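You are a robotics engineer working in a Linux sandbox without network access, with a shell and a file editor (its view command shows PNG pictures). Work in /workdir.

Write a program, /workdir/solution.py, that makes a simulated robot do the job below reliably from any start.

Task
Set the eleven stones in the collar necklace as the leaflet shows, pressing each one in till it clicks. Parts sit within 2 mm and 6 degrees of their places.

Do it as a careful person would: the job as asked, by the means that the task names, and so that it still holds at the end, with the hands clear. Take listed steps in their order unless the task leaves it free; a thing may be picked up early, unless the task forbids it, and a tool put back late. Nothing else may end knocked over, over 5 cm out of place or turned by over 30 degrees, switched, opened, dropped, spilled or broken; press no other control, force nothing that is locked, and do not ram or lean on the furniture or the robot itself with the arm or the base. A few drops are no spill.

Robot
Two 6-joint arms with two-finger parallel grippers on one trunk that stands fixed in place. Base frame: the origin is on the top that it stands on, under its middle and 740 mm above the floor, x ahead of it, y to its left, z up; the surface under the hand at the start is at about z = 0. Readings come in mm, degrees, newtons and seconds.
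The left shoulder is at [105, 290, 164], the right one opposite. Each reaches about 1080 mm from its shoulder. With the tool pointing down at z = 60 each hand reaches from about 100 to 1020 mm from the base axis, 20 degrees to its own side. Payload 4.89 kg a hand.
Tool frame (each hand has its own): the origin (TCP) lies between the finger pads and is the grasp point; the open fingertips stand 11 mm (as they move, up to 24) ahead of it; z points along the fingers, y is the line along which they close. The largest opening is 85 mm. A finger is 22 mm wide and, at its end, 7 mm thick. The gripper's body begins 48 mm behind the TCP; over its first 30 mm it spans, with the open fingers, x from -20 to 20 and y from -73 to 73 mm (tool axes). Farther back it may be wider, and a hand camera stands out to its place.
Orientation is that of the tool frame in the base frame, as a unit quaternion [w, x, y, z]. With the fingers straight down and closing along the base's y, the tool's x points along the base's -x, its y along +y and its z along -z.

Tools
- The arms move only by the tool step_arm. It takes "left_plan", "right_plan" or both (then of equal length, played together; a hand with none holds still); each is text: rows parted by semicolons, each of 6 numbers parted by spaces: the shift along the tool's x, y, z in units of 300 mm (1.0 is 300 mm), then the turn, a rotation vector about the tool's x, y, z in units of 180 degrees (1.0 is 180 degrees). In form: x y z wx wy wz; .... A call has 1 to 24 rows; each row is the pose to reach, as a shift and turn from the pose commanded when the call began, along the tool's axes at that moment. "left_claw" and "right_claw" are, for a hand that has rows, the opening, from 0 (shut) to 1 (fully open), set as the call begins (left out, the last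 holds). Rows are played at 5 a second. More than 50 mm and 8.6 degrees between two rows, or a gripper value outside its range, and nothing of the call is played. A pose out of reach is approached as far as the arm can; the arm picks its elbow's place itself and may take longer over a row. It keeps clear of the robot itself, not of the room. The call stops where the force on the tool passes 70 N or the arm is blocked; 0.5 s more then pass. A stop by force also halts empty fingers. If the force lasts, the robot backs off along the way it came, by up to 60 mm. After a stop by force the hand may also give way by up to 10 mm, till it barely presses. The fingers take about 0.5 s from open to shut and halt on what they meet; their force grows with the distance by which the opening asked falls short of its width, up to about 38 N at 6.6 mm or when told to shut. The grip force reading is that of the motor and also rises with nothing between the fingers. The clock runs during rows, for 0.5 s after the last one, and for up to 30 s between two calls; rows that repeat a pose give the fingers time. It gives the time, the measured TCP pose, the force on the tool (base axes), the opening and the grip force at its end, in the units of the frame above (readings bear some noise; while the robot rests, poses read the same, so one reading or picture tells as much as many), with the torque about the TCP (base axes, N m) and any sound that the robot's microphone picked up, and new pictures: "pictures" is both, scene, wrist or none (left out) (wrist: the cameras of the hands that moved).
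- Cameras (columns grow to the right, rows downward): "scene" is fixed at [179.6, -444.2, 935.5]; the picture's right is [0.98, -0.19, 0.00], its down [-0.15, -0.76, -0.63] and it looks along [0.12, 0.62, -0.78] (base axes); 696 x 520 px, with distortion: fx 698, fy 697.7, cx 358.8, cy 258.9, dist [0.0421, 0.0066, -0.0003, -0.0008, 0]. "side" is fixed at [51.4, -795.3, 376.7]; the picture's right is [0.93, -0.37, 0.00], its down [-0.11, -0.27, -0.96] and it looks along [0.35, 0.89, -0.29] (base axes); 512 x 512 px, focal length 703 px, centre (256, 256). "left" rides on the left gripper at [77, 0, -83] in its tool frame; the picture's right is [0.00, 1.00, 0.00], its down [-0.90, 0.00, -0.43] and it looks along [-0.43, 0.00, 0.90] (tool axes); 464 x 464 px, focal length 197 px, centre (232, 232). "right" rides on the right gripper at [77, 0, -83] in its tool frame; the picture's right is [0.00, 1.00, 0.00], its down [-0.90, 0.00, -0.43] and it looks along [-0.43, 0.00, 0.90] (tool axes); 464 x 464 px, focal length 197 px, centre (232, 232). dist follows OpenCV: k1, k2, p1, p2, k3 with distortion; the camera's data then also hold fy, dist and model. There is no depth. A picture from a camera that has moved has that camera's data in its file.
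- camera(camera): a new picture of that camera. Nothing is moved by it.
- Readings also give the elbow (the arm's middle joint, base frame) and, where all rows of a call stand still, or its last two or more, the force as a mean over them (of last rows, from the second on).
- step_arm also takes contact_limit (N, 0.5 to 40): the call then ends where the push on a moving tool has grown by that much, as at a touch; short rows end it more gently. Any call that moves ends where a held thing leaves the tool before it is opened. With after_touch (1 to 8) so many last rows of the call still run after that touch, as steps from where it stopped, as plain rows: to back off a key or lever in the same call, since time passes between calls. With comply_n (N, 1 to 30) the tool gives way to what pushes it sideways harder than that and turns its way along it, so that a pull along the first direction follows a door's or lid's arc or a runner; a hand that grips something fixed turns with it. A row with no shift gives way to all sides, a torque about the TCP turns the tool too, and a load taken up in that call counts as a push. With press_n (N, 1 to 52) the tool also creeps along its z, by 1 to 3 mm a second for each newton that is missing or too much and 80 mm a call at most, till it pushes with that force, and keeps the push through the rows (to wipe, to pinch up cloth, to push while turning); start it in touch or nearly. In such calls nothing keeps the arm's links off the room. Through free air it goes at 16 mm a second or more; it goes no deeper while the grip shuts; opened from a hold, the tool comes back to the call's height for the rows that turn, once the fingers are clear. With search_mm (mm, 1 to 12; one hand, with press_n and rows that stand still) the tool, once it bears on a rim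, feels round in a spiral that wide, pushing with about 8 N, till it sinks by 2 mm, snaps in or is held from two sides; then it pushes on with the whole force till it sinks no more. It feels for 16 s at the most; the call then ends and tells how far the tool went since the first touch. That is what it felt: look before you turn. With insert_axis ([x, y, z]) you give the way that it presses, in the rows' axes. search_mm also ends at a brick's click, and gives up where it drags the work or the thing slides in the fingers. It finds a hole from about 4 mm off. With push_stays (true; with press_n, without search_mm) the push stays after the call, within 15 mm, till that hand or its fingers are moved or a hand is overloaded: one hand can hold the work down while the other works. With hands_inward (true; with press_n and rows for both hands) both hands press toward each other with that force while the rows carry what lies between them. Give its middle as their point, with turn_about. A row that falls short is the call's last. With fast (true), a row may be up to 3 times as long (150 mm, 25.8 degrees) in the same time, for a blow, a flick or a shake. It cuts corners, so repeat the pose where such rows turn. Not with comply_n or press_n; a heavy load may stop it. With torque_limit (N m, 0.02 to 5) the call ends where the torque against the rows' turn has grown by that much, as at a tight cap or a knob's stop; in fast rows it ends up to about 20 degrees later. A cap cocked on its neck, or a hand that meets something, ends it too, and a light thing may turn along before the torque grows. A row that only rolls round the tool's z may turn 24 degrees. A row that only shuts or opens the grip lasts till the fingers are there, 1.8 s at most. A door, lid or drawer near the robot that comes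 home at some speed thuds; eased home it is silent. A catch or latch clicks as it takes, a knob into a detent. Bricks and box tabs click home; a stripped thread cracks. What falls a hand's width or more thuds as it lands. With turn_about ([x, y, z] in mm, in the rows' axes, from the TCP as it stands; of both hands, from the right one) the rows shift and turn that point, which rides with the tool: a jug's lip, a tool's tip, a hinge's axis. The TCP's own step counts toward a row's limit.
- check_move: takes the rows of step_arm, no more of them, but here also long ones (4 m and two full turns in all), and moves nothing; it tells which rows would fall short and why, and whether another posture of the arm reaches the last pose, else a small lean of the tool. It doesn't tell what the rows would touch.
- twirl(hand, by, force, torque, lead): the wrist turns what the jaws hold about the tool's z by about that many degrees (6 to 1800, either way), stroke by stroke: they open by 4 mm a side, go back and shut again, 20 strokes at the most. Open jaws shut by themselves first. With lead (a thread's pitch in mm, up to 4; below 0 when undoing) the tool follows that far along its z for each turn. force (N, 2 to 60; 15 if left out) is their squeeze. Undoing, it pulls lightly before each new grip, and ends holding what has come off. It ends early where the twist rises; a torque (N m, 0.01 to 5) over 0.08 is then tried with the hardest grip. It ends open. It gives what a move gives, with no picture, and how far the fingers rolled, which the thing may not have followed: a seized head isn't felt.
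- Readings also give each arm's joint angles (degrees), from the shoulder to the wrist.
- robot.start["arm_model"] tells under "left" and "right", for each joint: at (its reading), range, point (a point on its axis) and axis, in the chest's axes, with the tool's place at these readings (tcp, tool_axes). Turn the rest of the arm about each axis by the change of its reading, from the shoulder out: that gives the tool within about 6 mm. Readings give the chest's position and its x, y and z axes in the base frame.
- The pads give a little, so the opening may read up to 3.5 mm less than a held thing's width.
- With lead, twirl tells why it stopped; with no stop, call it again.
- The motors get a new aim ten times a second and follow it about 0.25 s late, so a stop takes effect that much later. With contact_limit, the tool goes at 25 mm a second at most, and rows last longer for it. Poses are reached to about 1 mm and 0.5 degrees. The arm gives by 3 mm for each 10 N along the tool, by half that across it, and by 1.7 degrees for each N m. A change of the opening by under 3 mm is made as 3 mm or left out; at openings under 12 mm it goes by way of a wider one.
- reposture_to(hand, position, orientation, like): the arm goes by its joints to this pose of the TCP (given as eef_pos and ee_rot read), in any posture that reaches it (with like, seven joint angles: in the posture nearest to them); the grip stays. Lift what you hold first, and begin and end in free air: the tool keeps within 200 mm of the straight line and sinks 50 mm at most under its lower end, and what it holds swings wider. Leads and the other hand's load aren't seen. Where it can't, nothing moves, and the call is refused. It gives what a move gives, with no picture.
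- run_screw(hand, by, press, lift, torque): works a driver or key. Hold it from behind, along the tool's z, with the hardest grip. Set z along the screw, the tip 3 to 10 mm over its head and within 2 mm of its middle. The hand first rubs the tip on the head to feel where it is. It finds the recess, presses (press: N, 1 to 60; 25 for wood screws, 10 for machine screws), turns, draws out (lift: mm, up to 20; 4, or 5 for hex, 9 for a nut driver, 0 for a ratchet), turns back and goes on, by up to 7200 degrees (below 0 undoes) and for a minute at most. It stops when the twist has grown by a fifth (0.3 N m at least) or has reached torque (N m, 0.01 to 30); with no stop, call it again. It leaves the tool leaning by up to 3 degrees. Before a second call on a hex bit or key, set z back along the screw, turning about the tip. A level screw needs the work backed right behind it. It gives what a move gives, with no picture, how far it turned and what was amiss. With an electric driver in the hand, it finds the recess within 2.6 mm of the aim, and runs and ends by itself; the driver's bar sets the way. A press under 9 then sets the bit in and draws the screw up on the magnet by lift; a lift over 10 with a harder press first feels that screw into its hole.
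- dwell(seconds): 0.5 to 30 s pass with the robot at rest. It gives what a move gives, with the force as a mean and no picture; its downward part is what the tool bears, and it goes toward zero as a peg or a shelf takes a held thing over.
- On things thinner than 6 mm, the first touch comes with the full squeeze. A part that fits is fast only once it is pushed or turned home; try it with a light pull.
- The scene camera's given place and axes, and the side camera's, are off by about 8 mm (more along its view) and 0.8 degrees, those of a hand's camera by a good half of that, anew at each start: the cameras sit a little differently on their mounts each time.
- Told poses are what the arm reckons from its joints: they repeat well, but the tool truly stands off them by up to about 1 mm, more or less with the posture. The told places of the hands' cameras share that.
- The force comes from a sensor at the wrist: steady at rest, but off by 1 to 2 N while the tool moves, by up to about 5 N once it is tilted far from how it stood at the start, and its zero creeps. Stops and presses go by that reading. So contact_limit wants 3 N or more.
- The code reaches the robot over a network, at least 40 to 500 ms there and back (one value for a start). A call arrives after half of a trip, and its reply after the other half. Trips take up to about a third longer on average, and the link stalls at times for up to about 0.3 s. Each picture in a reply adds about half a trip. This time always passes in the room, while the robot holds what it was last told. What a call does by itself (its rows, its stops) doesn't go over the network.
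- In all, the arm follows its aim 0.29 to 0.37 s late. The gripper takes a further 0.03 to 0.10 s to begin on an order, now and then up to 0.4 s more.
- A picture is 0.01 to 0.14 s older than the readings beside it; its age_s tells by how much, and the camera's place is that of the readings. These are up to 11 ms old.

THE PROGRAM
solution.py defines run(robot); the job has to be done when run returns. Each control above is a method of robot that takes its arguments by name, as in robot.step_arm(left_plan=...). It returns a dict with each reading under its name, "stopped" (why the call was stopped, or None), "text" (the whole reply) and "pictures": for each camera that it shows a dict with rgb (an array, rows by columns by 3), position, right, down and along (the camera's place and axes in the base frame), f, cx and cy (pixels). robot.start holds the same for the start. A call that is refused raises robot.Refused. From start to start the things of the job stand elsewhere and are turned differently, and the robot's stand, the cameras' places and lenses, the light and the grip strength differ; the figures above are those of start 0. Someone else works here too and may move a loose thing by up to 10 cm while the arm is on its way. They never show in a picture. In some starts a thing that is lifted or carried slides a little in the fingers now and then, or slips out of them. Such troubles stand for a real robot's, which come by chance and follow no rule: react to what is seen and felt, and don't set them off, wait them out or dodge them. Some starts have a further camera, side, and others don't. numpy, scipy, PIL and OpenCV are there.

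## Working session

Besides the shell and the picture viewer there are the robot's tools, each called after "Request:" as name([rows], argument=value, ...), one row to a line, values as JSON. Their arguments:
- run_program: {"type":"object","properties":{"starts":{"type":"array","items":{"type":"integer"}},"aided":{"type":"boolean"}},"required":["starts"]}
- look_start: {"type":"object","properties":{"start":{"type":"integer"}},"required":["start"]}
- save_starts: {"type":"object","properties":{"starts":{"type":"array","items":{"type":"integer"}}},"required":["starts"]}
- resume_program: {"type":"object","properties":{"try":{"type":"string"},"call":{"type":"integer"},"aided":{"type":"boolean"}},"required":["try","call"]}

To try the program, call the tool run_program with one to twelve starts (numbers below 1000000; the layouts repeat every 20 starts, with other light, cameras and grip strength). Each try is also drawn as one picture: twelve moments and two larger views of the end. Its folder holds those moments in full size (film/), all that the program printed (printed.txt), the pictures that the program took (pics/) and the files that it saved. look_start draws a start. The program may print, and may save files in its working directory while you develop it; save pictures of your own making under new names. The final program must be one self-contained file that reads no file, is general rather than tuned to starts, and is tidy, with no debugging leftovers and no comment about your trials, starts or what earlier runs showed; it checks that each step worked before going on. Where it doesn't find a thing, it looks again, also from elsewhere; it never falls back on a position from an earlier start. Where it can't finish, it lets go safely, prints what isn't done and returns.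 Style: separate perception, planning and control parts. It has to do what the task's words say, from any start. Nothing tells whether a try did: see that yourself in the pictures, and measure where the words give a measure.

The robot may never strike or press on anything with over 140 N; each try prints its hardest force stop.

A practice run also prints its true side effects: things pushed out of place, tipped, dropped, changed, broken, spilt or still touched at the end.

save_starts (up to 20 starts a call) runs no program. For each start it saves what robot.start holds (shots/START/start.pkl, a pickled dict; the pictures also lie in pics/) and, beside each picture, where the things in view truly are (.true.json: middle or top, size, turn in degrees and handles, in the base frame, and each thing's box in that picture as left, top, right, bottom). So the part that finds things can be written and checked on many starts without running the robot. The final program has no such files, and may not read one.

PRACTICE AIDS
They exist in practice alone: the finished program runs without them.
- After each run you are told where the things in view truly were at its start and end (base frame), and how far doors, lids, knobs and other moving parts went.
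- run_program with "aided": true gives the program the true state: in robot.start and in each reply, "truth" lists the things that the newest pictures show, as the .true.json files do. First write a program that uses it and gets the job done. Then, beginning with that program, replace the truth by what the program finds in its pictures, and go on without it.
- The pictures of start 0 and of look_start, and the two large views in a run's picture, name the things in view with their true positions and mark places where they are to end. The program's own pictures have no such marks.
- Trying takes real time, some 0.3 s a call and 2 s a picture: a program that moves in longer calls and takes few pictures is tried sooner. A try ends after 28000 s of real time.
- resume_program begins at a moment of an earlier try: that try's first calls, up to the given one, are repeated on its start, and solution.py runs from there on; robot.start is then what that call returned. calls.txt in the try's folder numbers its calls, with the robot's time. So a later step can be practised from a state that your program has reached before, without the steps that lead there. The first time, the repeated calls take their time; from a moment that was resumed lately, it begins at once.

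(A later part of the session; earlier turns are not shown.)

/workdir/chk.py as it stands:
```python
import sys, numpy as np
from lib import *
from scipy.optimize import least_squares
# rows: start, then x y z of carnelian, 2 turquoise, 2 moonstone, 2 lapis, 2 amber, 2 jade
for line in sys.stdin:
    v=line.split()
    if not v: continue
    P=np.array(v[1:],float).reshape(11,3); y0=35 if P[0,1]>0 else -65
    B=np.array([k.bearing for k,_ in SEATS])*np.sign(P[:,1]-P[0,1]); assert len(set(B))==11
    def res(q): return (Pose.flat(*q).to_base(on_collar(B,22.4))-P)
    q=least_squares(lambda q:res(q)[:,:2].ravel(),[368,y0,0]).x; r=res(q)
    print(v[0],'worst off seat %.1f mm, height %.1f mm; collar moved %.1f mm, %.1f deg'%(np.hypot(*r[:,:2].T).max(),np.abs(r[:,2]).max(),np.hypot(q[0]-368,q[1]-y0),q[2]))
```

View /workdir/runs/029_start149/film.png

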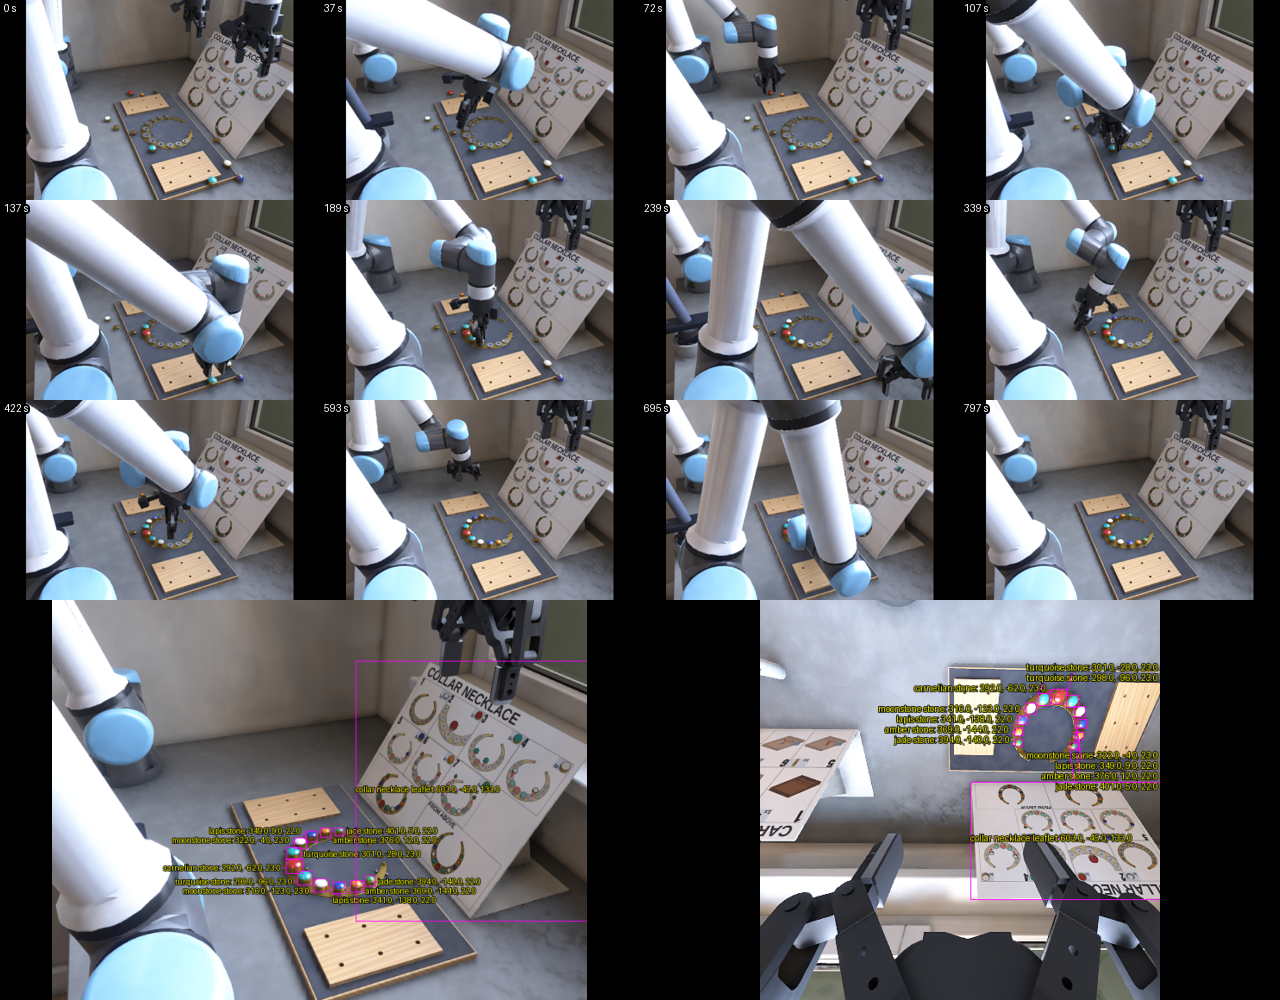

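Request:
run_program(starts=[150,151,152,153,155,156,158,159,163,167,169,177])

```text
start 150: the program ran to its end; ended at 535 s after 237 calls; force stops 0; side effects: none; picture: runs/030_start150/film.png
truly, at the start (base frame, mm): carnelian stone middle [255.0, 95.0, 21.0], turned 122.0 degrees; turquoise stone middle [258.0, -257.0, 9.0], turned -87.0 degrees; turquoise stone middle [203.0, 127.0, 9.0], turned 32.0 degrees; moonstone stone middle [275.0, -15.0, 20.0], turned 38.0 degrees; moonstone stone middle [373.0, -77.0, 20.0], turned -6.0 degrees; lapis stone middle [209.0, -149.0, 8.0], turned 109.0 degrees; lapis stone middle [205.0, 225.0, 8.0], turned -62.0 degrees; amber stone middle [350.0, 338.0, 8.0], turned -105.0 degrees; amber stone middle [385.0, -233.0, 8.0], turned -60.0 degrees; jade stone middle [247.0, 38.0, 20.0], turned 160.0 degrees; jade stone middle [218.0, -44.0, 8.0], turned -20.0 degrees; collar necklace leaflet middle [608.0, 69.0, 133.0], turned -90.0 degrees; setting board middle [355.0, 35.0, 10.0], turned -90.0 degrees; collar necklace middle [357.0, 35.0, 16.0], turned -90.0 degrees
truly, at the end (base frame, mm): carnelian stone middle [290.0, 34.0, 23.0], turned -157.0 degrees; turquoise stone middle [297.0, 68.0, 23.0], turned -58.0 degrees; turquoise stone middle [298.0, 0.0, 23.0], turned 32.0 degrees; moonstone stone middle [317.0, 93.0, 23.0], turned 48.0 degrees; moonstone stone middle [318.0, -25.0, 23.0], turned 75.0 degrees; lapis stone middle [342.0, 108.0, 22.0], turned 89.0 degrees; lapis stone middle [344.0, -40.0, 22.0], turned -160.0 degrees; amber stone middle [371.0, -44.0, 22.0], turned 105.0 degrees; amber stone middle [370.0, 112.0, 22.0], turned 29.0 degrees; jade stone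 middle [396.0, -38.0, 22.0], turned -110.0 degrees; jade stone middle [395.0, 107.0, 22.0], turned -39.0 degrees; collar necklace leaflet middle [608.0, 69.0, 133.0], turned -90.0 degrees
set: carnelian
set: turquoise
set: turquoise
set: moonstone
set: moonstone
set: lapis
set: lapis
set: amber
set: amber
set: jade
set: jade
all eleven stones are set

start 151: the program ran to its end; ended at 528 s after 231 calls; force stops 0; side effects: none; picture: runs/030_start151/film.png
truly, at the start (base frame, mm): carnelian stone middle [340.0, 220.0, 9.0], turned 102.0 degrees; turquoise stone middle [250.0, -333.0, 9.0], turned 176.0 degrees; turquoise stone middle [205.0, -38.0, 9.0], turned 117.0 degrees; moonstone stone middle [224.0, -136.0, 8.0], turned -65.0 degrees; moonstone stone middle [271.0, -15.0, 20.0], turned 57.0 degrees; lapis stone middle [261.0, -58.0, 20.0], turned 15.0 degrees; lapis stone middle [434.0, 45.0, 20.0], turned -90.0 degrees; amber stone middle [223.0, 44.0, 8.0], turned 134.0 degrees; amber stone middle [443.0, -308.0, 20.0], turned 24.0 degrees; jade stone middle [349.0, -374.0, 8.0], turned -134.0 degrees; jade stone middle [186.0, 88.0, 8.0], turned 112.0 degrees; collar necklace leaflet middle [614.0, -39.0, 133.0], turned -88.0 degrees; setting board middle [355.0, -65.0, 10.0], turned -90.0 degrees; collar necklace middle [357.0, -65.0, 16.0], turned -90.0 degrees
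truly, at the end (base frame, mm): carnelian stone middle [290.0, -65.0, 23.0], turned 121.0 degrees; turquoise stone middle [298.0, -31.0, 23.0], turned 176.0 degrees; turquoise stone middle [298.0, -99.0, 23.0], turned 56.0 degrees; moonstone stone middle [317.0, -125.0, 23.0], turned -104.0 degrees; moonstone stone middle [317.0, -6.0, 23.0], turned 67.0 degrees; lapis stone middle [343.0, 9.0, 22.0], turned -56.0 degrees; lapis stone middle [343.0, -139.0, 22.0], turned -139.0 degrees; amber stone middle [371.0, 13.0, 22.0], turned 135.0 degrees; amber stone middle [370.0, -143.0, 22.0], turned 15.0 degrees; jade stone middle [396.0, -138.0, 22.0], turned -124.0 degrees; jade stone middle [396.0, 7.0, 22.0], turned 53.0 degrees; collar necklace leaflet middle [614.0, -39.0, 133.0], turned -88.0 degrees
set: carnelian
set: turquoise
set: turquoise
set: moonstone
set: moonstone
set: lapis
set: lapis
set: amber
set: amber
set: jade
set: jade
all eleven stones are set

start 152: the program ran to its end; ended at 546 s after 209 calls; force stops 0; side effects: none; picture: runs/030_start152/film.png
truly, at the start (base frame, mm): carnelian stone middle [208.0, -159.0, 9.0], turned 1.0 degrees; turquoise stone middle [228.0, -221.0, 12.0], turned 57.0 degrees; turquoise stone middle [260.0, 220.0, 9.0], turned -112.0 degrees; moonstone stone middle [457.0, 77.0, 20.0], turned -48.0 degrees; moonstone stone middle [322.0, -367.0, 8.0], turned -179.0 degrees; lapis stone middle [385.0, -371.0, 8.0], turned -115.0 degrees; lapis stone middle [291.0, 63.0, 20.0], turned 88.0 degrees; amber stone middle [451.0, 187.0, 20.0], turned -146.0 degrees; amber stone middle [262.0, -5.0, 20.0], turned 86.0 degrees; jade stone middle [379.0, -311.0, 20.0], turned -34.0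 degrees; jade stone middle [370.0, 200.0, 8.0], turned 157.0 degrees; collar necklace leaflet middle [603.0, -50.0, 133.0], turned -92.0 degrees; setting board middle [355.0, -65.0, 10.0], turned -90.0 degrees; collar necklace middle [357.0, -65.0, 16.0], turned -90.0 degrees
truly, at the end (base frame, mm): carnelian stone middle [290.0, -64.0, 23.0], turned -60.0 degrees; turquoise stone middle [297.0, -98.0, 23.0], turned -15.0 degrees; turquoise stone middle [298.0, -30.0, 23.0], turned -162.0 degrees; moonstone stone middle [316.0, -123.0, 23.0], turned -68.0 degrees; moonstone stone middle [318.0, -5.0, 23.0], turned -149.0 degrees; lapis stone middle [342.0, -139.0, 22.0], turned -102.0 degrees; lapis stone middle [344.0, 9.0, 22.0], turned 17.0 degrees; amber stone middle [372.0, 13.0, 22.0], turned 133.0 degrees; amber stone middle [369.0, -143.0, 22.0], turned 57.0 degrees; jade stone middle [394.0, -138.0, 22.0], turned 68.0 degrees; jade stone middle [397.0, 7.0, 22.0], turned 47.0 degrees; collar necklace leaflet middle [603.0, -50.0, 133.0], turned -92.0 degrees
set: carnelian
set: turquoise
set: turquoise
set: moonstone
set: moonstone
set: lapis
set: lapis
set: amber
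set: amber
set: jade
set: jade
all eleven stones are set

start 153: the program ran to its end; ended at 783 s after 292 calls; force stops 0; side effects: none; picture: runs/030_start153/film.png
truly, at the start (base frame, mm): carnelian stone middle [237.0, -26.0, 21.0], turned 141.0 degrees; turquoise stone middle [387.0, -247.0, 9.0], turned -178.0 degrees; turquoise stone middle [259.0, -74.0, 21.0], turned 107.0 degrees; moonstone stone middle [202.0, 143.0, 8.0], turned -100.0 degrees; moonstone stone middle [238.0, -261.0, 8.0], turned 169.0 degrees; lapis stone middle [333.0, -278.0, 8.0], turned -166.0 degrees; lapis stone middle [307.0, 140.0, 20.0], turned -126.0 degrees; amber stone middle [185.0, 218.0, 8.0], turned 107.0 degrees; amber stone middle [228.0, -139.0, 9.0], turned -95.0 degrees; jade stone middle [328.0, -77.0, 20.0], turned 43.0 degrees; jade stone middle [223.0, 257.0, 8.0], turned -10.0 degrees; collar necklace leaflet middle [607.0, 50.0, 133.0], turned -86.0 degrees
truly, at the end (base frame, mm): carnelian stone middle [290.0, 33.0, 23.0], turned 13.0 degrees; turquoise stone middle [297.0, 67.0, 23.0], turned -167.0 degrees; turquoise stone middle [298.0, -1.0, 23.0], turned 99.0 degrees; moonstone stone middle [316.0, 92.0, 23.0], turned -35.0 degrees; moonstone stone middle [318.0, -26.0, 23.0], turned -81.0 degrees; lapis stone middle [345.0, -40.0, 22.0], turned -47.0 degrees; lapis stone middle [341.0, 108.0, 22.0], turned -156.0 degrees; amber stone middle [372.0, -44.0, 22.0], turned -13.0 degrees; amber stone middle [369.0, 112.0, 22.0], turned -86.0 degrees; jade stone middle [397.0, -38.0, 22.0], turned 63.0 degrees; jade stone middle [394.0, 108.0, 22.0], turned -30.0 degrees; collar necklace leaflet middle [607.0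, 50.0, 133.0], turned -86.0 degrees
the right arm was stopped: stopped in row 10 (right hand): the held thing left the tool; the commanded pose is now the measured one
set: carnelian
set: turquoise
set: turquoise
set: moonstone
set: moonstone
set: lapis
set: lapis
set: amber
set: amber
set: jade
set: jade
all eleven stones are set

start 155: the program ran to its end; ended at 814 s after 330 calls; force stops 0; side effects: none; picture: runs/030_start155/film.png
truly, at the start (base frame, mm): carnelian stone middle [321.0, -76.0, 21.0], turned -139.0 degrees; turquoise stone middle [448.0, -61.0, 21.0], turned -44.0 degrees; turquoise stone middle [400.0, 164.0, 21.0], turned -90.0 degrees; moonstone stone middle [381.0, 130.0, 20.0], turned 143.0 degrees; moonstone stone middle [186.0, -138.0, 8.0], turned 121.0 degrees; lapis stone middle [189.0, -91.0, 8.0], turned 101.0 degrees; lapis stone middle [204.0, 173.0, 8.0], turned -92.0 degrees; amber stone middle [213.0, 226.0, 8.0], turned -154.0 degrees; amber stone middle [482.0, -298.0, 8.0], turned -36.0 degrees; jade stone middle [239.0, 103.0, 20.0], turned 71.0 degrees; jade stone middle [238.0, 318.0, 8.0], turned -20.0 degrees; collar necklace leaflet middle [612.0, -18.0, 133.0], turned -93.0 degrees
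truly, at the end (base frame, mm): carnelian stone middle [290.0, 33.0, 23.0], turned -119.0 degrees; turquoise stone middle [298.0, -1.0, 23.0], turned -53.0 degrees; turquoise stone middle [297.0, 67.0, 23.0], turned -106.0 degrees; moonstone stone middle [318.0, -26.0, 23.0], turned 2.0 degrees; moonstone stone middle [316.0, 93.0, 23.0], turned 111.0 degrees; lapis stone middle [344.0, -40.0, 22.0], turned 130.0 degrees; lapis stone middle [342.0, 108.0, 22.0], turned 169.0 degrees; amber stone middle [372.0, -44.0, 22.0], turned -86.0 degrees; amber stone middle [369.0, 112.0, 22.0], turned -18.0 degrees; jade stone middle [397.0, -38.0, 22.0], turned 81.0 degrees; jade stone middle [395.0, 107.0, 22.0], turned -11.0 degrees
set: carnelian
set: turquoise
set: turquoise
set: moonstone
set: moonstone
the left arm was stopped: stopped in row 5 (left hand): the held thing left the tool; the commanded pose is now the measured one
set: lapis
set: lapis
the fingers missed the amber
the left arm was stopped: stopped in row 16 (left hand): the held thing left the tool; the commanded pose is now the measured one
set: amber
set: amber
set: jade
set: jade
all eleven stones are set

start 156: the program ran to its end; ended at 505 s after 224 calls; force stops 0; side effects: none; picture: runs/030_start156/film.png
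truly, at the start (base frame, mm): carnelian stone middle [301.0, 205.0, 9.0], turned -180.0 degrees; turquoise stone middle [255.0, -165.0, 21.0], turned -142.0 degrees; turquoise stone middle [416.0, -156.0, 21.0], turned 166.0 degrees; moonstone stone middle [379.0, 42.0, 20.0], turned -90.0 degrees; moonstone stone middle [204.0, -300.0, 8.0], turned 14.0 degrees; lapis stone middle [216.0, -212.0, 8.0], turned -143.0 degrees; lapis stone middle [249.0, 131.0, 20.0], turned 57.0 degrees; amber stone middle [271.0, 245.0, 8.0], turned 163.0 degrees; amber stone middle [221.0, 81.0, 8.0], turned 35.0 degrees; jade stone middle [352.0, -337.0, 8.0], turned 65.0 degrees; jade stone middle [367.0, 215.0, 8.0], turned -12.0 degrees; collar necklace leaflet middle [611.0, -84.0, 133.0], turned -88.0 degrees; setting board middle [355.0, -65.0, 10.0], turned -90.0 degrees; collar necklace middle [357.0, -65.0, 16.0], turned -90.0 degrees
truly, at the end (base frame, mm): carnelian stone middle [290.0, -66.0, 23.0], turned -179.0 degrees; turquoise stone middle [298.0, -32.0, 23.0], turned -112.0 degrees; turquoise stone middle [298.0, -100.0, 23.0], turned 117.0 degrees; moonstone stone middle [317.0, -7.0, 23.0], turned -130.0 degrees; moonstone stone middle [317.0, -125.0, 23.0], turned -144.0 degrees; lapis stone middle [343.0, -140.0, 22.0], turned -173.0 degrees; lapis stone middle [343.0, 8.0, 22.0], turned 77.0 degrees; amber stone middle [371.0, -144.0, 22.0], turned 14.0 degrees; amber stone middle [370.0, 12.0, 22.0], turned 28.0 degrees; jade stone middle [396.0, 7.0, 22.0], turned 146.0 degrees; jade stone middle [396.0, -138.0, 22.0], turned -82.0 degrees; collar necklace leaflet middle [611.0, -84.0, 133.0], turned -88.0 degrees
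set: carnelian
set: turquoise
set: turquoise
set: moonstone
set: moonstone
set: lapis
set: lapis
set: amber
set: amber
set: jade
set: jade
all eleven stones are set

start 158: the program ran to its end; ended at 597 s after 232 calls; force stops 0; side effects: none; picture: runs/030_start158/film.png
truly, at the start (base frame, mm): carnelian stone middle [394.0, 212.0, 9.0], turned 84.0 degrees; turquoise stone middle [405.0, -336.0, 9.0], turned -129.0 degrees; turquoise stone middle [439.0, 115.0, 21.0], turned 102.0 degrees; moonstone stone middle [206.0, -152.0, 8.0], turned -52.0 degrees; moonstone stone middle [426.0, 44.0, 20.0], turned -152.0 degrees; lapis stone middle [241.0, -316.0, 20.0], turned 2.0 degrees; lapis stone middle [170.0, 60.0, 8.0], turned 115.0 degrees; amber stone middle [226.0, 165.0, 8.0], turned 58.0 degrees; amber stone middle [296.0, 61.0, 20.0], turned 100.0 degrees; jade stone middle [245.0, -173.0, 20.0], turned 39.0 degrees; jade stone middle [236.0, 20.0, 20.0], turned -170.0 degrees; collar necklace leaflet middle [590.0, -60.0, 133.0], turned -90.0 degrees; setting board middle [355.0, -65.0, 10.0], turned -90.0 degrees; collar necklace middle [357.0, -65.0, 16.0], turned -90.0 degrees
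truly, at the end (base frame, mm): carnelian stone middle [290.0, -66.0, 23.0], turned 126.0 degrees; turquoise stone middle [297.0, -32.0, 23.0], turned -149.0 degrees; turquoise stone middle [298.0, -100.0, 23.0], turned 42.0 degrees; moonstone stone middle [318.0, -125.0, 23.0], turned -91.0 degrees; moonstone stone middle [316.0, -7.0, 23.0], turned 158.0 degrees; lapis stone middle [342.0, 8.0, 22.0], turned -8.0 degrees; lapis stone middle [344.0, -139.0, 22.0], turned 98.0 degrees; amber stone middle [369.0, 13.0, 22.0], turned 118.0 degrees; amber stone middle [372.0, -143.0, 22.0], turned 23.0 degrees; jade stone middle [395.0, 8.0, 22.0], turned 89.0 degrees; jade stone middle [397.0, -138.0, 22.0], turned 160.0 degrees; collar necklace leaflet middle [590.0, -60.0, 133.0], turned -90.0 degrees
the carnelian isn't where it was
set: carnelian
set: turquoise
set: turquoise
set: moonstone
set: moonstone
set: lapis
set: lapis
set: amber
set: amber
set: jade
set: jade
all eleven stones are set

start 159: the program ran to its end; ended at 566 s after 228 calls; force stops 0; side effects: none; picture: runs/030_start159/film.png
truly, at the start (base frame, mm): carnelian stone middle [197.0, 60.0, 9.0], turned 168.0 degrees; turquoise stone middle [400.0, -376.0, 9.0], turned 20.0 degrees; turquoise stone middle [300.0, 56.0, 21.0], turned -15.0 degrees; moonstone stone middle [448.0, 257.0, 8.0], turned 82.0 degrees; moonstone stone middle [258.0, 54.0, 20.0], turned -114.0 degrees; lapis stone middle [462.0, -310.0, 20.0], turned 38.0 degrees; lapis stone middle [243.0, -121.0, 20.0], turned 78.0 degrees; amber stone middle [264.0, 219.0, 8.0], turned -45.0 degrees; amber stone middle [461.0, 34.0, 20.0], turned 173.0 degrees; jade stone middle [348.0,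 -179.0, 20.0], turned -33.0 degrees; jade stone middle [387.0, 217.0, 8.0], turned 164.0 degrees; collar necklace leaflet middle [611.0, -79.0, 133.0], turned -93.0 degrees; setting board middle [355.0, -65.0, 10.0], turned -90.0 degrees; collar necklace middle [357.0, -65.0, 16.0], turned -90.0 degrees
truly, at the end (base frame, mm): carnelian stone middle [290.0, -63.0, 23.0], turned -154.0 degrees; turquoise stone middle [297.0, -97.0, 23.0], turned 99.0 degrees; turquoise stone middle [298.0, -29.0, 23.0], turned -35.0 degrees; moonstone stone middle [316.0, -123.0, 23.0], turned -67.0 degrees; moonstone stone middle [318.0, -4.0, 23.0], turned -106.0 degrees; lapis stone middle [344.0, 10.0, 22.0], turned 137.0 degrees; lapis stone middle [341.0, -138.0, 22.0], turned 106.0 degrees; amber stone middle [368.0, -143.0, 22.0], turned -45.0 degrees; amber stone middle [372.0, 13.0, 22.0], turned 84.0 degrees; jade stone middle [397.0, 7.0, 22.0], turned 18.0 degrees; jade stone middle [394.0, -138.0, 22.0], turned -20.0 degrees; collar necklace leaflet middle [611.0, -79.0, 133.0], turned -93.0 degrees
set: carnelian
set: turquoise
set: turquoise
set: moonstone
set: moonstone
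set: lapis
set: lapis
set: amber
set: amber
set: jade
set: jade
all eleven stones are set

start 163: the program ran to its end; ended at 455 s after 209 calls; force stops 0; side effects: none; picture: runs/030_start163/film.png
truly, at the start (base frame, mm): carnelian stone middle [284.0, 55.0, 23.0], turned -80.0 degrees; turquoise stone middle [366.0, -61.0, 21.0], turned 171.0 degrees; turquoise stone middle [452.0, 140.0, 21.0], turned 80.0 degrees; moonstone stone middle [274.0, -6.0, 20.0], turned 33.0 degrees; moonstone stone middle [312.0, 152.0, 20.0], turned -29.0 degrees; lapis stone middle [447.0, -152.0, 20.0], turned -43.0 degrees; lapis stone middle [258.0, 122.0, 20.0], turned -171.0 degrees; amber stone middle [411.0, 341.0, 8.0], turned -166.0 degrees; amber stone middle [261.0, -90.0, 20.0], turned -41.0 degrees; jade stone middle [422.0, -72.0, 20.0], turned -54.0 degrees; jade stone middle [212.0, -43.0, 8.0], turned 18.0 degrees; collar necklace leaflet middle [604.0, -26.0, 133.0], turned -92.0 degrees; setting board middle [355.0, 35.0, 10.0], turned -90.0 degrees; collar necklace middle [357.0, 35.0, 16.0], turned -90.0 degrees
truly, at the end (base frame, mm): carnelian stone middle [290.0, 35.0, 23.0], turned -4.0 degrees; turquoise stone middle [298.0, 1.0, 23.0], turned -149.0 degrees; turquoise stone middle [298.0, 69.0, 23.0], turned 70.0 degrees; moonstone stone middle [317.0, -25.0, 23.0], turned -96.0 degrees; moonstone stone middle [317.0, 94.0, 23.0], turned -68.0 degrees; lapis stone middle [343.0, -39.0, 22.0], turned -52.0 degrees; lapis stone middle [343.0, 109.0, 22.0], turned 139.0 degrees; amber stone middle [371.0, -43.0, 22.0], turned 165.0 degrees; amber stone middle [371.0, 113.0, 22.0], turned 30.0 degrees; jade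 stone middle [396.0, 108.0, 22.0], turned -43.0 degrees; jade stone middle [396.0, -38.0, 22.0], turned 38.0 degrees
set: carnelian
set: turquoise
set: turquoise
set: moonstone
set: moonstone
set: lapis
set: lapis
set: amber
set: amber
set: jade
set: jade
all eleven stones are set

start 167: the program ran to its end; ended at 611 s after 235 calls; force stops 0; side effects: none; picture: runs/030_start167/film.png
truly, at the start (base frame, mm): carnelian stone middle [310.0, 39.0, 21.0], turned -140.0 degrees; turquoise stone middle [479.0, -326.0, 11.0], turned 88.0 degrees; turquoise stone middle [270.0, -78.0, 22.0], turned 115.0 degrees; moonstone stone middle [368.0, -174.0, 20.0], turned -155.0 degrees; moonstone stone middle [506.0, -91.0, 8.0], turned -171.0 degrees; lapis stone middle [383.0, 49.0, 20.0], turned -100.0 degrees; lapis stone middle [466.0, 28.0, 20.0], turned 129.0 degrees; amber stone middle [352.0, 236.0, 8.0], turned 164.0 degrees; amber stone middle [245.0, 66.0, 20.0], turned 145.0 degrees; jade stone middle [406.0, -173.0, 20.0], turned -114.0 degrees; jade stone middle [268.0, -128.0, 20.0], turned -166.0 degrees; collar necklace leaflet middle [619.0, -24.0, 133.0], turned -92.0 degrees; setting board middle [355.0, -65.0, 10.0], turned -90.0 degrees; collar necklace middle [357.0, -65.0, 16.0], turned -90.0 degrees
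truly, at the end (base frame, mm): carnelian stone middle [290.0, -64.0, 23.0], turned -100.0 degrees; turquoise stone middle [298.0, -30.0, 23.0], turned -147.0 degrees; turquoise stone middle [298.0, -98.0, 23.0], turned 44.0 degrees; moonstone stone middle [317.0, -5.0, 23.0], turned -166.0 degrees; moonstone stone middle [317.0, -124.0, 23.0], turned -53.0 degrees; lapis stone middle [343.0, 10.0, 22.0], turned -150.0 degrees; lapis stone middle [343.0, -138.0, 22.0], turned 18.0 degrees; amber stone middle [370.0, -142.0, 22.0], turned 80.0 degrees; amber stone middle [371.0, 14.0, 22.0], turned 144.0 degrees; jade stone middle [396.0, 8.0, 22.0], turned -84.0 degrees; jade stone middle [396.0, -137.0, 22.0], turned -126.0 degrees
set: carnelian
set: turquoise
set: turquoise
set: moonstone
set: moonstone
set: lapis
set: lapis
set: amber
set: amber
set: jade
set: jade
all eleven stones are set

start 169: the program ran to its end; ended at 855 s after 339 calls; force stops 0; side effects: none; picture: runs/030_start169/film.png
truly, at the start (base frame, mm): carnelian stone middle [317.0, 240.0, 9.0], turned 144.0 degrees; turquoise stone middle [391.0, -317.0, 21.0], turned 12.0 degrees; turquoise stone middle [283.0, -139.0, 21.0], turned -102.0 degrees; moonstone stone middle [188.0, 84.0, 8.0], turned -99.0 degrees; moonstone stone middle [465.0, -276.0, 20.0], turned -86.0 degrees; lapis stone middle [474.0, -327.0, 10.0], turned 33.0 degrees; lapis stone middle [206.0, 24.0, 8.0], turned 9.0 degrees; amber stone middle [353.0, 187.0, 20.0], turned 140.0 degrees; amber stone middle [252.0, -38.0, 20.0], turned 173.0 degrees; jade stone middle [499.0, -160.0, 8.0], turned 128.0 degrees; jade stone middle [422.0, 219.0, 8.0], turned -171.0 degrees; collar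 necklace leaflet middle [603.0, -45.0, 133.0], turned -90.0 degrees; setting board middle [355.0, -65.0, 10.0], turned -90.0 degrees; collar necklace middle [357.0, -65.0, 16.0], turned -90.0 degrees
truly, at the end (base frame, mm): carnelian stone middle [290.0, -66.0, 23.0], turned 124.0 degrees; turquoise stone middle [298.0, -100.0, 23.0], turned 43.0 degrees; turquoise stone middle [298.0, -32.0, 23.0], turned -82.0 degrees; moonstone stone middle [318.0, -125.0, 23.0], turned -67.0 degrees; moonstone stone middle [317.0, -7.0, 23.0], turned -95.0 degrees; lapis stone middle [344.0, -140.0, 22.0], turned 137.0 degrees; lapis stone middle [343.0, 8.0, 22.0], turned -174.0 degrees; amber stone middle [370.0, 12.0, 22.0], turned 51.0 degrees; amber stone middle [371.0, -144.0, 22.0], turned 18.0 degrees; jade stone middle [396.0, -138.0, 22.0], turned 95.0 degrees; jade stone middle [395.0, 7.0, 22.0], turned -100.0 degrees; collar necklace leaflet middle [603.0, -45.0, 133.0], turned -90.0 degrees
set: carnelian
set: turquoise
set: turquoise
set: moonstone
set: moonstone
set: lapis
set: lapis
set: amber
set: amber
the jade isn't where it was
set: jade
set: jade
all eleven stones are set

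start 177: the program ran to its end; ended at 541 s after 225 calls; force stops 0; side effects: none; picture: runs/030_start177/film.png
truly, at the start (base frame, mm): carnelian stone middle [414.0, 249.0, 9.0], turned -55.0 degrees; turquoise stone middle [409.0, -358.0, 9.0], turned 35.0 degrees; turquoise stone middle [222.0, -31.0, 9.0], turned -94.0 degrees; moonstone stone middle [434.0, -224.0, 21.0], turned -151.0 degrees; moonstone stone middle [366.0, -167.0, 20.0], turned 56.0 degrees; lapis stone middle [221.0, -243.0, 8.0], turned 119.0 degrees; lapis stone middle [241.0, 203.0, 8.0], turned 7.0 degrees; amber stone middle [320.0, 205.0, 9.0], turned -180.0 degrees; amber stone middle [277.0, -87.0, 22.0], turned 22.0 degrees; jade stone middle [288.0, -370.0, 8.0], turned 75.0 degrees; jade stone middle [219.0, -91.0, 8.0], turned -9.0 degrees; collar necklace leaflet middle [610.0, -3.0, 133.0], turned -95.0 degrees
truly, at the end (base frame, mm): carnelian stone middle [290.0, -65.0, 23.0], turned -150.0 degrees; turquoise stone middle [298.0, -31.0, 23.0], turned -5.0 degrees; turquoise stone middle [297.0, -99.0, 23.0], turned -155.0 degrees; moonstone stone middle [318.0, -6.0, 23.0], turned -114.0 degrees; moonstone stone middle [316.0, -124.0, 23.0], turned 115.0 degrees; lapis stone middle [342.0, -139.0, 22.0], turned 98.0 degrees; lapis stone middle [344.0, 9.0, 22.0], turned -73.0 degrees; amber stone middle [370.0, -143.0, 22.0], turned -78.0 degrees; amber stone middle [371.0, 13.0, 22.0], turned 42.0 degrees; jade stone middle [395.0, -139.0, 22.0], turned 104.0 degrees; jade stone middle [396.0, 7.0, 22.0], turned -29.0 degrees
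set: carnelian
set: turquoise
set: turquoise
set: moonstone
set: moonstone
set: lapis
set: lapis
set: amber
set: amber
set: jade
set: jade
all eleven stones are set
```

```bash
cd /workdir && python3 chk.py <<'E'
150 290 34 23 297 68 23 298 0 23 317 93 23 318 -25 23 342 108 22 344 -40 22 371 -44 22 370 112 22 396 -38 22 395 107 22
151 290 -65 23 298 -31 23 298 -99 23 317 -125 23 317 -6 23 343 9 22 343 -139 22 371 13 22 370 -143 22 396 -138 22 396 7 22
152 290 -64 23 297 -98 23 298 -30 23 316 -123 23 318 -5 23 342 -139 22 344 9 22 372 13 22 369 -143 22 394 -138 22 397 7 22
153 290 33 23 297 67 23 298 -1 23 316 92 23 318 -26 23 345 -40 22 341 108 22 372 -44 22 369 112 22 397 -38 22 394 108 22
155 290 33 23 298 -1 23 297 67 23 318 -26 23 316 93 23 344 -40 22 342 108 22 372 -44 22 369 112 22 397 -38 22 395 107 22
156 290 -66 23 298 -32 23 298 -100 23 317 -7 23 317 -125 23 343 -140 22 343 8 22 371 -144 22 370 12 22 396 7 22 396 -138 22
158 290 -66 23 297 -32 23 298 -100 23 318 -125 23 316 -7 23 342 8 22 344 -139 22 369 13 22 372 -143 22 395 8 22 397 -138 22
159 290 -63 23 297 -97 23 298 -29 23 316 -123 23 318 -4 23 344 10 22 341 -138 22 368 -143 22 372 13 22 397 7 22 394 -138 22
163 290 35 23 298 1 23 298 69 23 317 -25 23 317 94 23 343 -39 22 343 109 22 371 -43 22 371 113 22 396 108 22 396 -38 22
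167 290 -64 23 298 -30 23 298 -98 23 317 -5 23 317 -124 23 343 10 22 343 -138 22 370 -142 22 371 14 22 396 8 22 396 -137 22
169 290 -66 23 298 -100 23 298 -32 23 318 -125 23 317 -7 23 344 -140 22 343 8 22 370 12 22 371 -144 22 396 -138 22 395 7 22
177 290 -65 23 298 -31 23 297 -99 23 318 -6 23 316 -124 23 342 -139 22 344 9 22 370 -143 22 371 13 22 395 -139 22 396 7 22
E
cmp solution.py tmp/final_v3.py && echo "file unchanged"; cat runs/029_*/printed.txt runs/030_*/printed.txt | grep -v "^set:" | sed 's/in row [0-9]*//' | cut -c1-110 | sort | uniq -c; grep -n "#" solution.py | grep -v "====" | cut -c1-150 | head -70
```

```text
150 worst off seat 0.7 mm, height 0.6 mm; collar moved 0.7 mm, 0.4 deg
151 worst off seat 0.6 mm, height 0.6 mm; collar moved 0.3 mm, -0.1 deg
152 worst off seat 0.7 mm, height 0.6 mm; collar moved 0.4 mm, -1.0 deg
153 worst off seat 0.7 mm, height 0.6 mm; collar moved 0.8 mm, 1.2 deg
155 worst off seat 0.5 mm, height 0.6 mm; collar moved 0.9 mm, 0.9 deg
156 worst off seat 0.7 mm, height 0.6 mm; collar moved 0.9 mm, 0.1 deg
158 worst off seat 0.6 mm, height 0.6 mm; collar moved 0.3 mm, 0.8 deg
159 worst off seat 0.6 mm, height 0.6 mm; collar moved 0.6 mm, -1.3 deg
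163 worst off seat 0.6 mm, height 0.6 mm; collar moved 0.1 mm, 0.0 deg
167 worst off seat 0.6 mm, height 0.6 mm; collar moved 0.8 mm, -0.1 deg
169 worst off seat 0.7 mm, height 0.6 mm; collar moved 0.7 mm, 0.3 deg
177 worst off seat 0.6 mm, height 0.6 mm; collar moved 0.6 mm, -0.6 deg
file unchanged
     24 all eleven stones are set
      1 the carnelian isn't where it was
      1 the fingers missed the amber
      2 the jade isn't where it was
      1 the lapis isn't where it was
      2 the left arm was stopped: stopped  (left hand): the held thing left the tool; the commanded pose is now the me
      1 the next lapis isn't found
      1 the right arm was stopped: stopped  (right hand): the held thing left the tool; the commanded pose is now the 
      1 the turquoise slipped out of the fingers
20:# The kit and the robot
27:    least: float  # saturation
29:    leeway: float = 0.0  # of the hue, either way
37:    bearing: float  # of its seats round the collar, either way from the middle one
38:    colour: Colour  # of its gem; None is white
59:# In the order of the leaflet's steps: from the middle of the collar to its ends.
69:CUP_HALF = 4.2  # a stone's place is the middle of its cup
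72:# Places on the setting board are given from its middle.
79:PLATE_HALF_WIDTHS = ((0, 110, 132, 158), (17.5, 10.8, 6.5, 4.3))  # by bearing
86:ARM_GIVE = 0.37  # mm for each N along the tool
99:# Geometry
188:    axis: np.ndarray  # from the stud to the gem
189:    score: float = 0.0  # how far the pictures bear it out, up to 1
190:    seat: float = None  # the bearing of the seat that it has clicked into
191:    gauged: bool = False  # whether the fingers have measured its size
211:    collar: Pose = None  # the middle of its circle
212:    leaflet: Pose = None  # the middle of its lower edge, with z up along the sheet
244:    angle: float  # of its axis about the closing line; at 0 the gem faces the palm
245:    aside: float  # of its middle, along the tool's x
246:    depth: float  # of its middle, behind the fingertips
247:    skew: float = 0.0  # of its axis toward a pad; with any, the pads only pinch what stands out most
276:# Perception: pictures, the board and the cameras
467:# Perception: the stones
474:FAINT, CLEAR, CERTAIN = 0.12, 0.25, 0.35  # scores of a stone that was found
527:    aside = aside - clipped * np.clip(aside, 0, 0.3 * np.abs(along))  # overexposure turns warm hues yellow
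794:# Perception: the collar
873:# Planning: room to move
876:WORK_AREA_HALF, WORK_AREA_BACK = 470.0, 345.0  # from the board's middle; beyond may stand anything
1087:# Planning: where to look from
1134:# Planning: taking a stone and putting it somewhere
1138:CARRY_HEIGHT = 55.0  # of a carried stone's middle
1141:FINGER_ROOM = 10.0  # between two stones, for a finger to pass
1143:# The values that a hold's angle, aside, depth and skew may take.
1147:# Tilts at which a stone may be let go, with the cost of the work that is left after that.
1149:# Places on the felt and the table, from the board's middle, where a stone may wait.
1356:# Planning: what to move next
1411:# Control: one arm
1414:TOUCH = 4.0  # the push at which a careful move stops
1509:# Control: the job
1512:PARKING = np.array([420.0, 290.0, 400.0])  # of the left hand; the right one's is its mirror image
1513:# The left hand's round of views: a target from the board's middle, the tool's yaw and pitch, and the distance.
1519:IN_HOLE, ON_RIM = 2.5, 8.0  # how far above its place a stone stands at most, with its stud there
1529:        self.lost_at = None  # where a stone was last seen before a setback
1530:        self.board_is_sure = False  # whether the last survey found the collar where the board should hold it
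1532:    # ---- getting about
1570:    # ---- looking
1667:    # ---- handling a stone
1833:            return True  # it waits there for its turn
1843:    # ---- the whole job
1895:            except (Setback, ValueError) as setback:  # the latter from a fit to a useless picture
```

View /workdir/runs/030_start155/film.png

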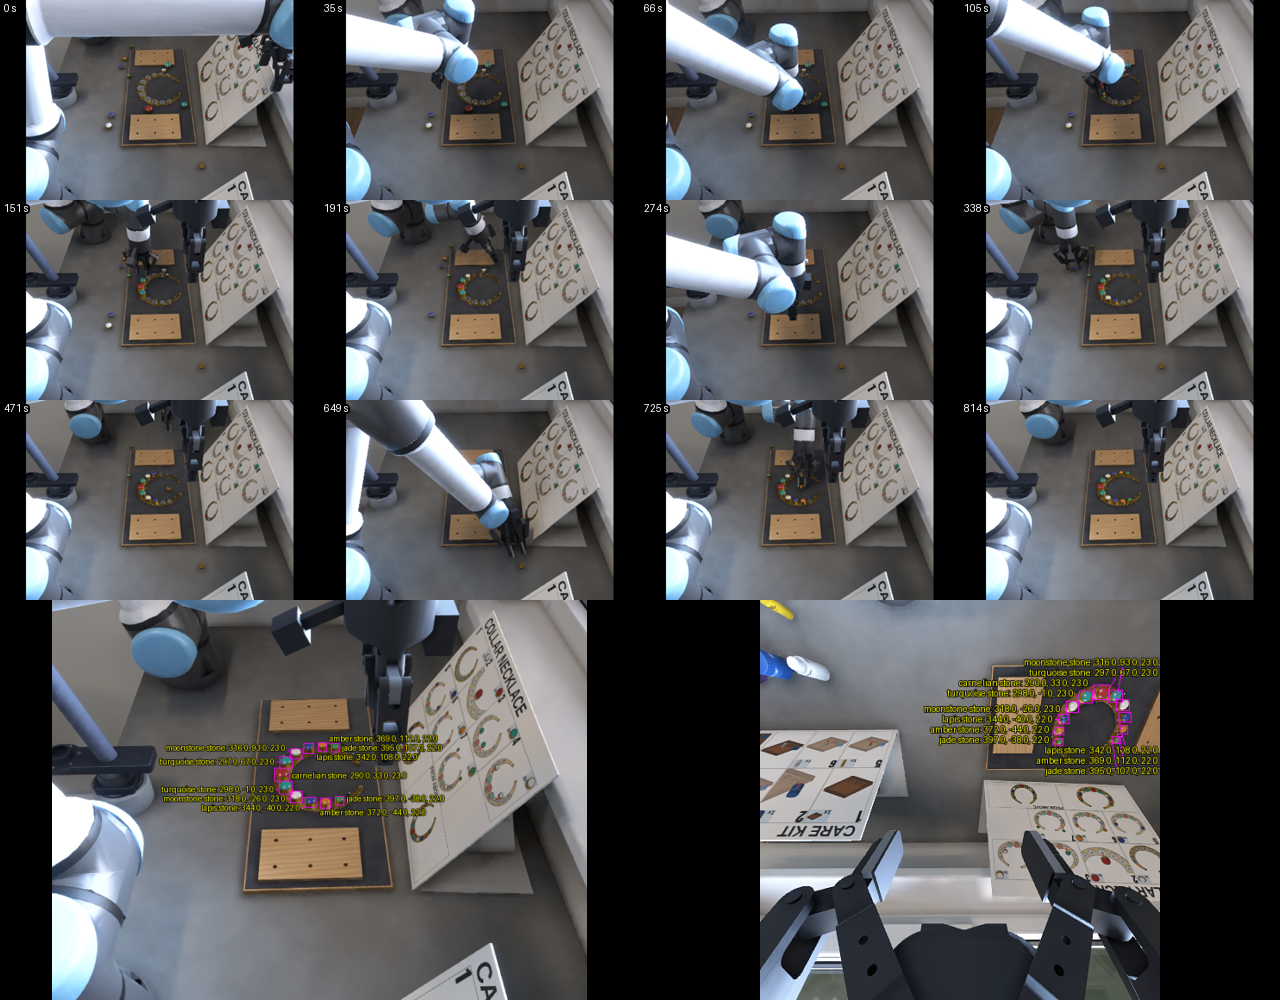

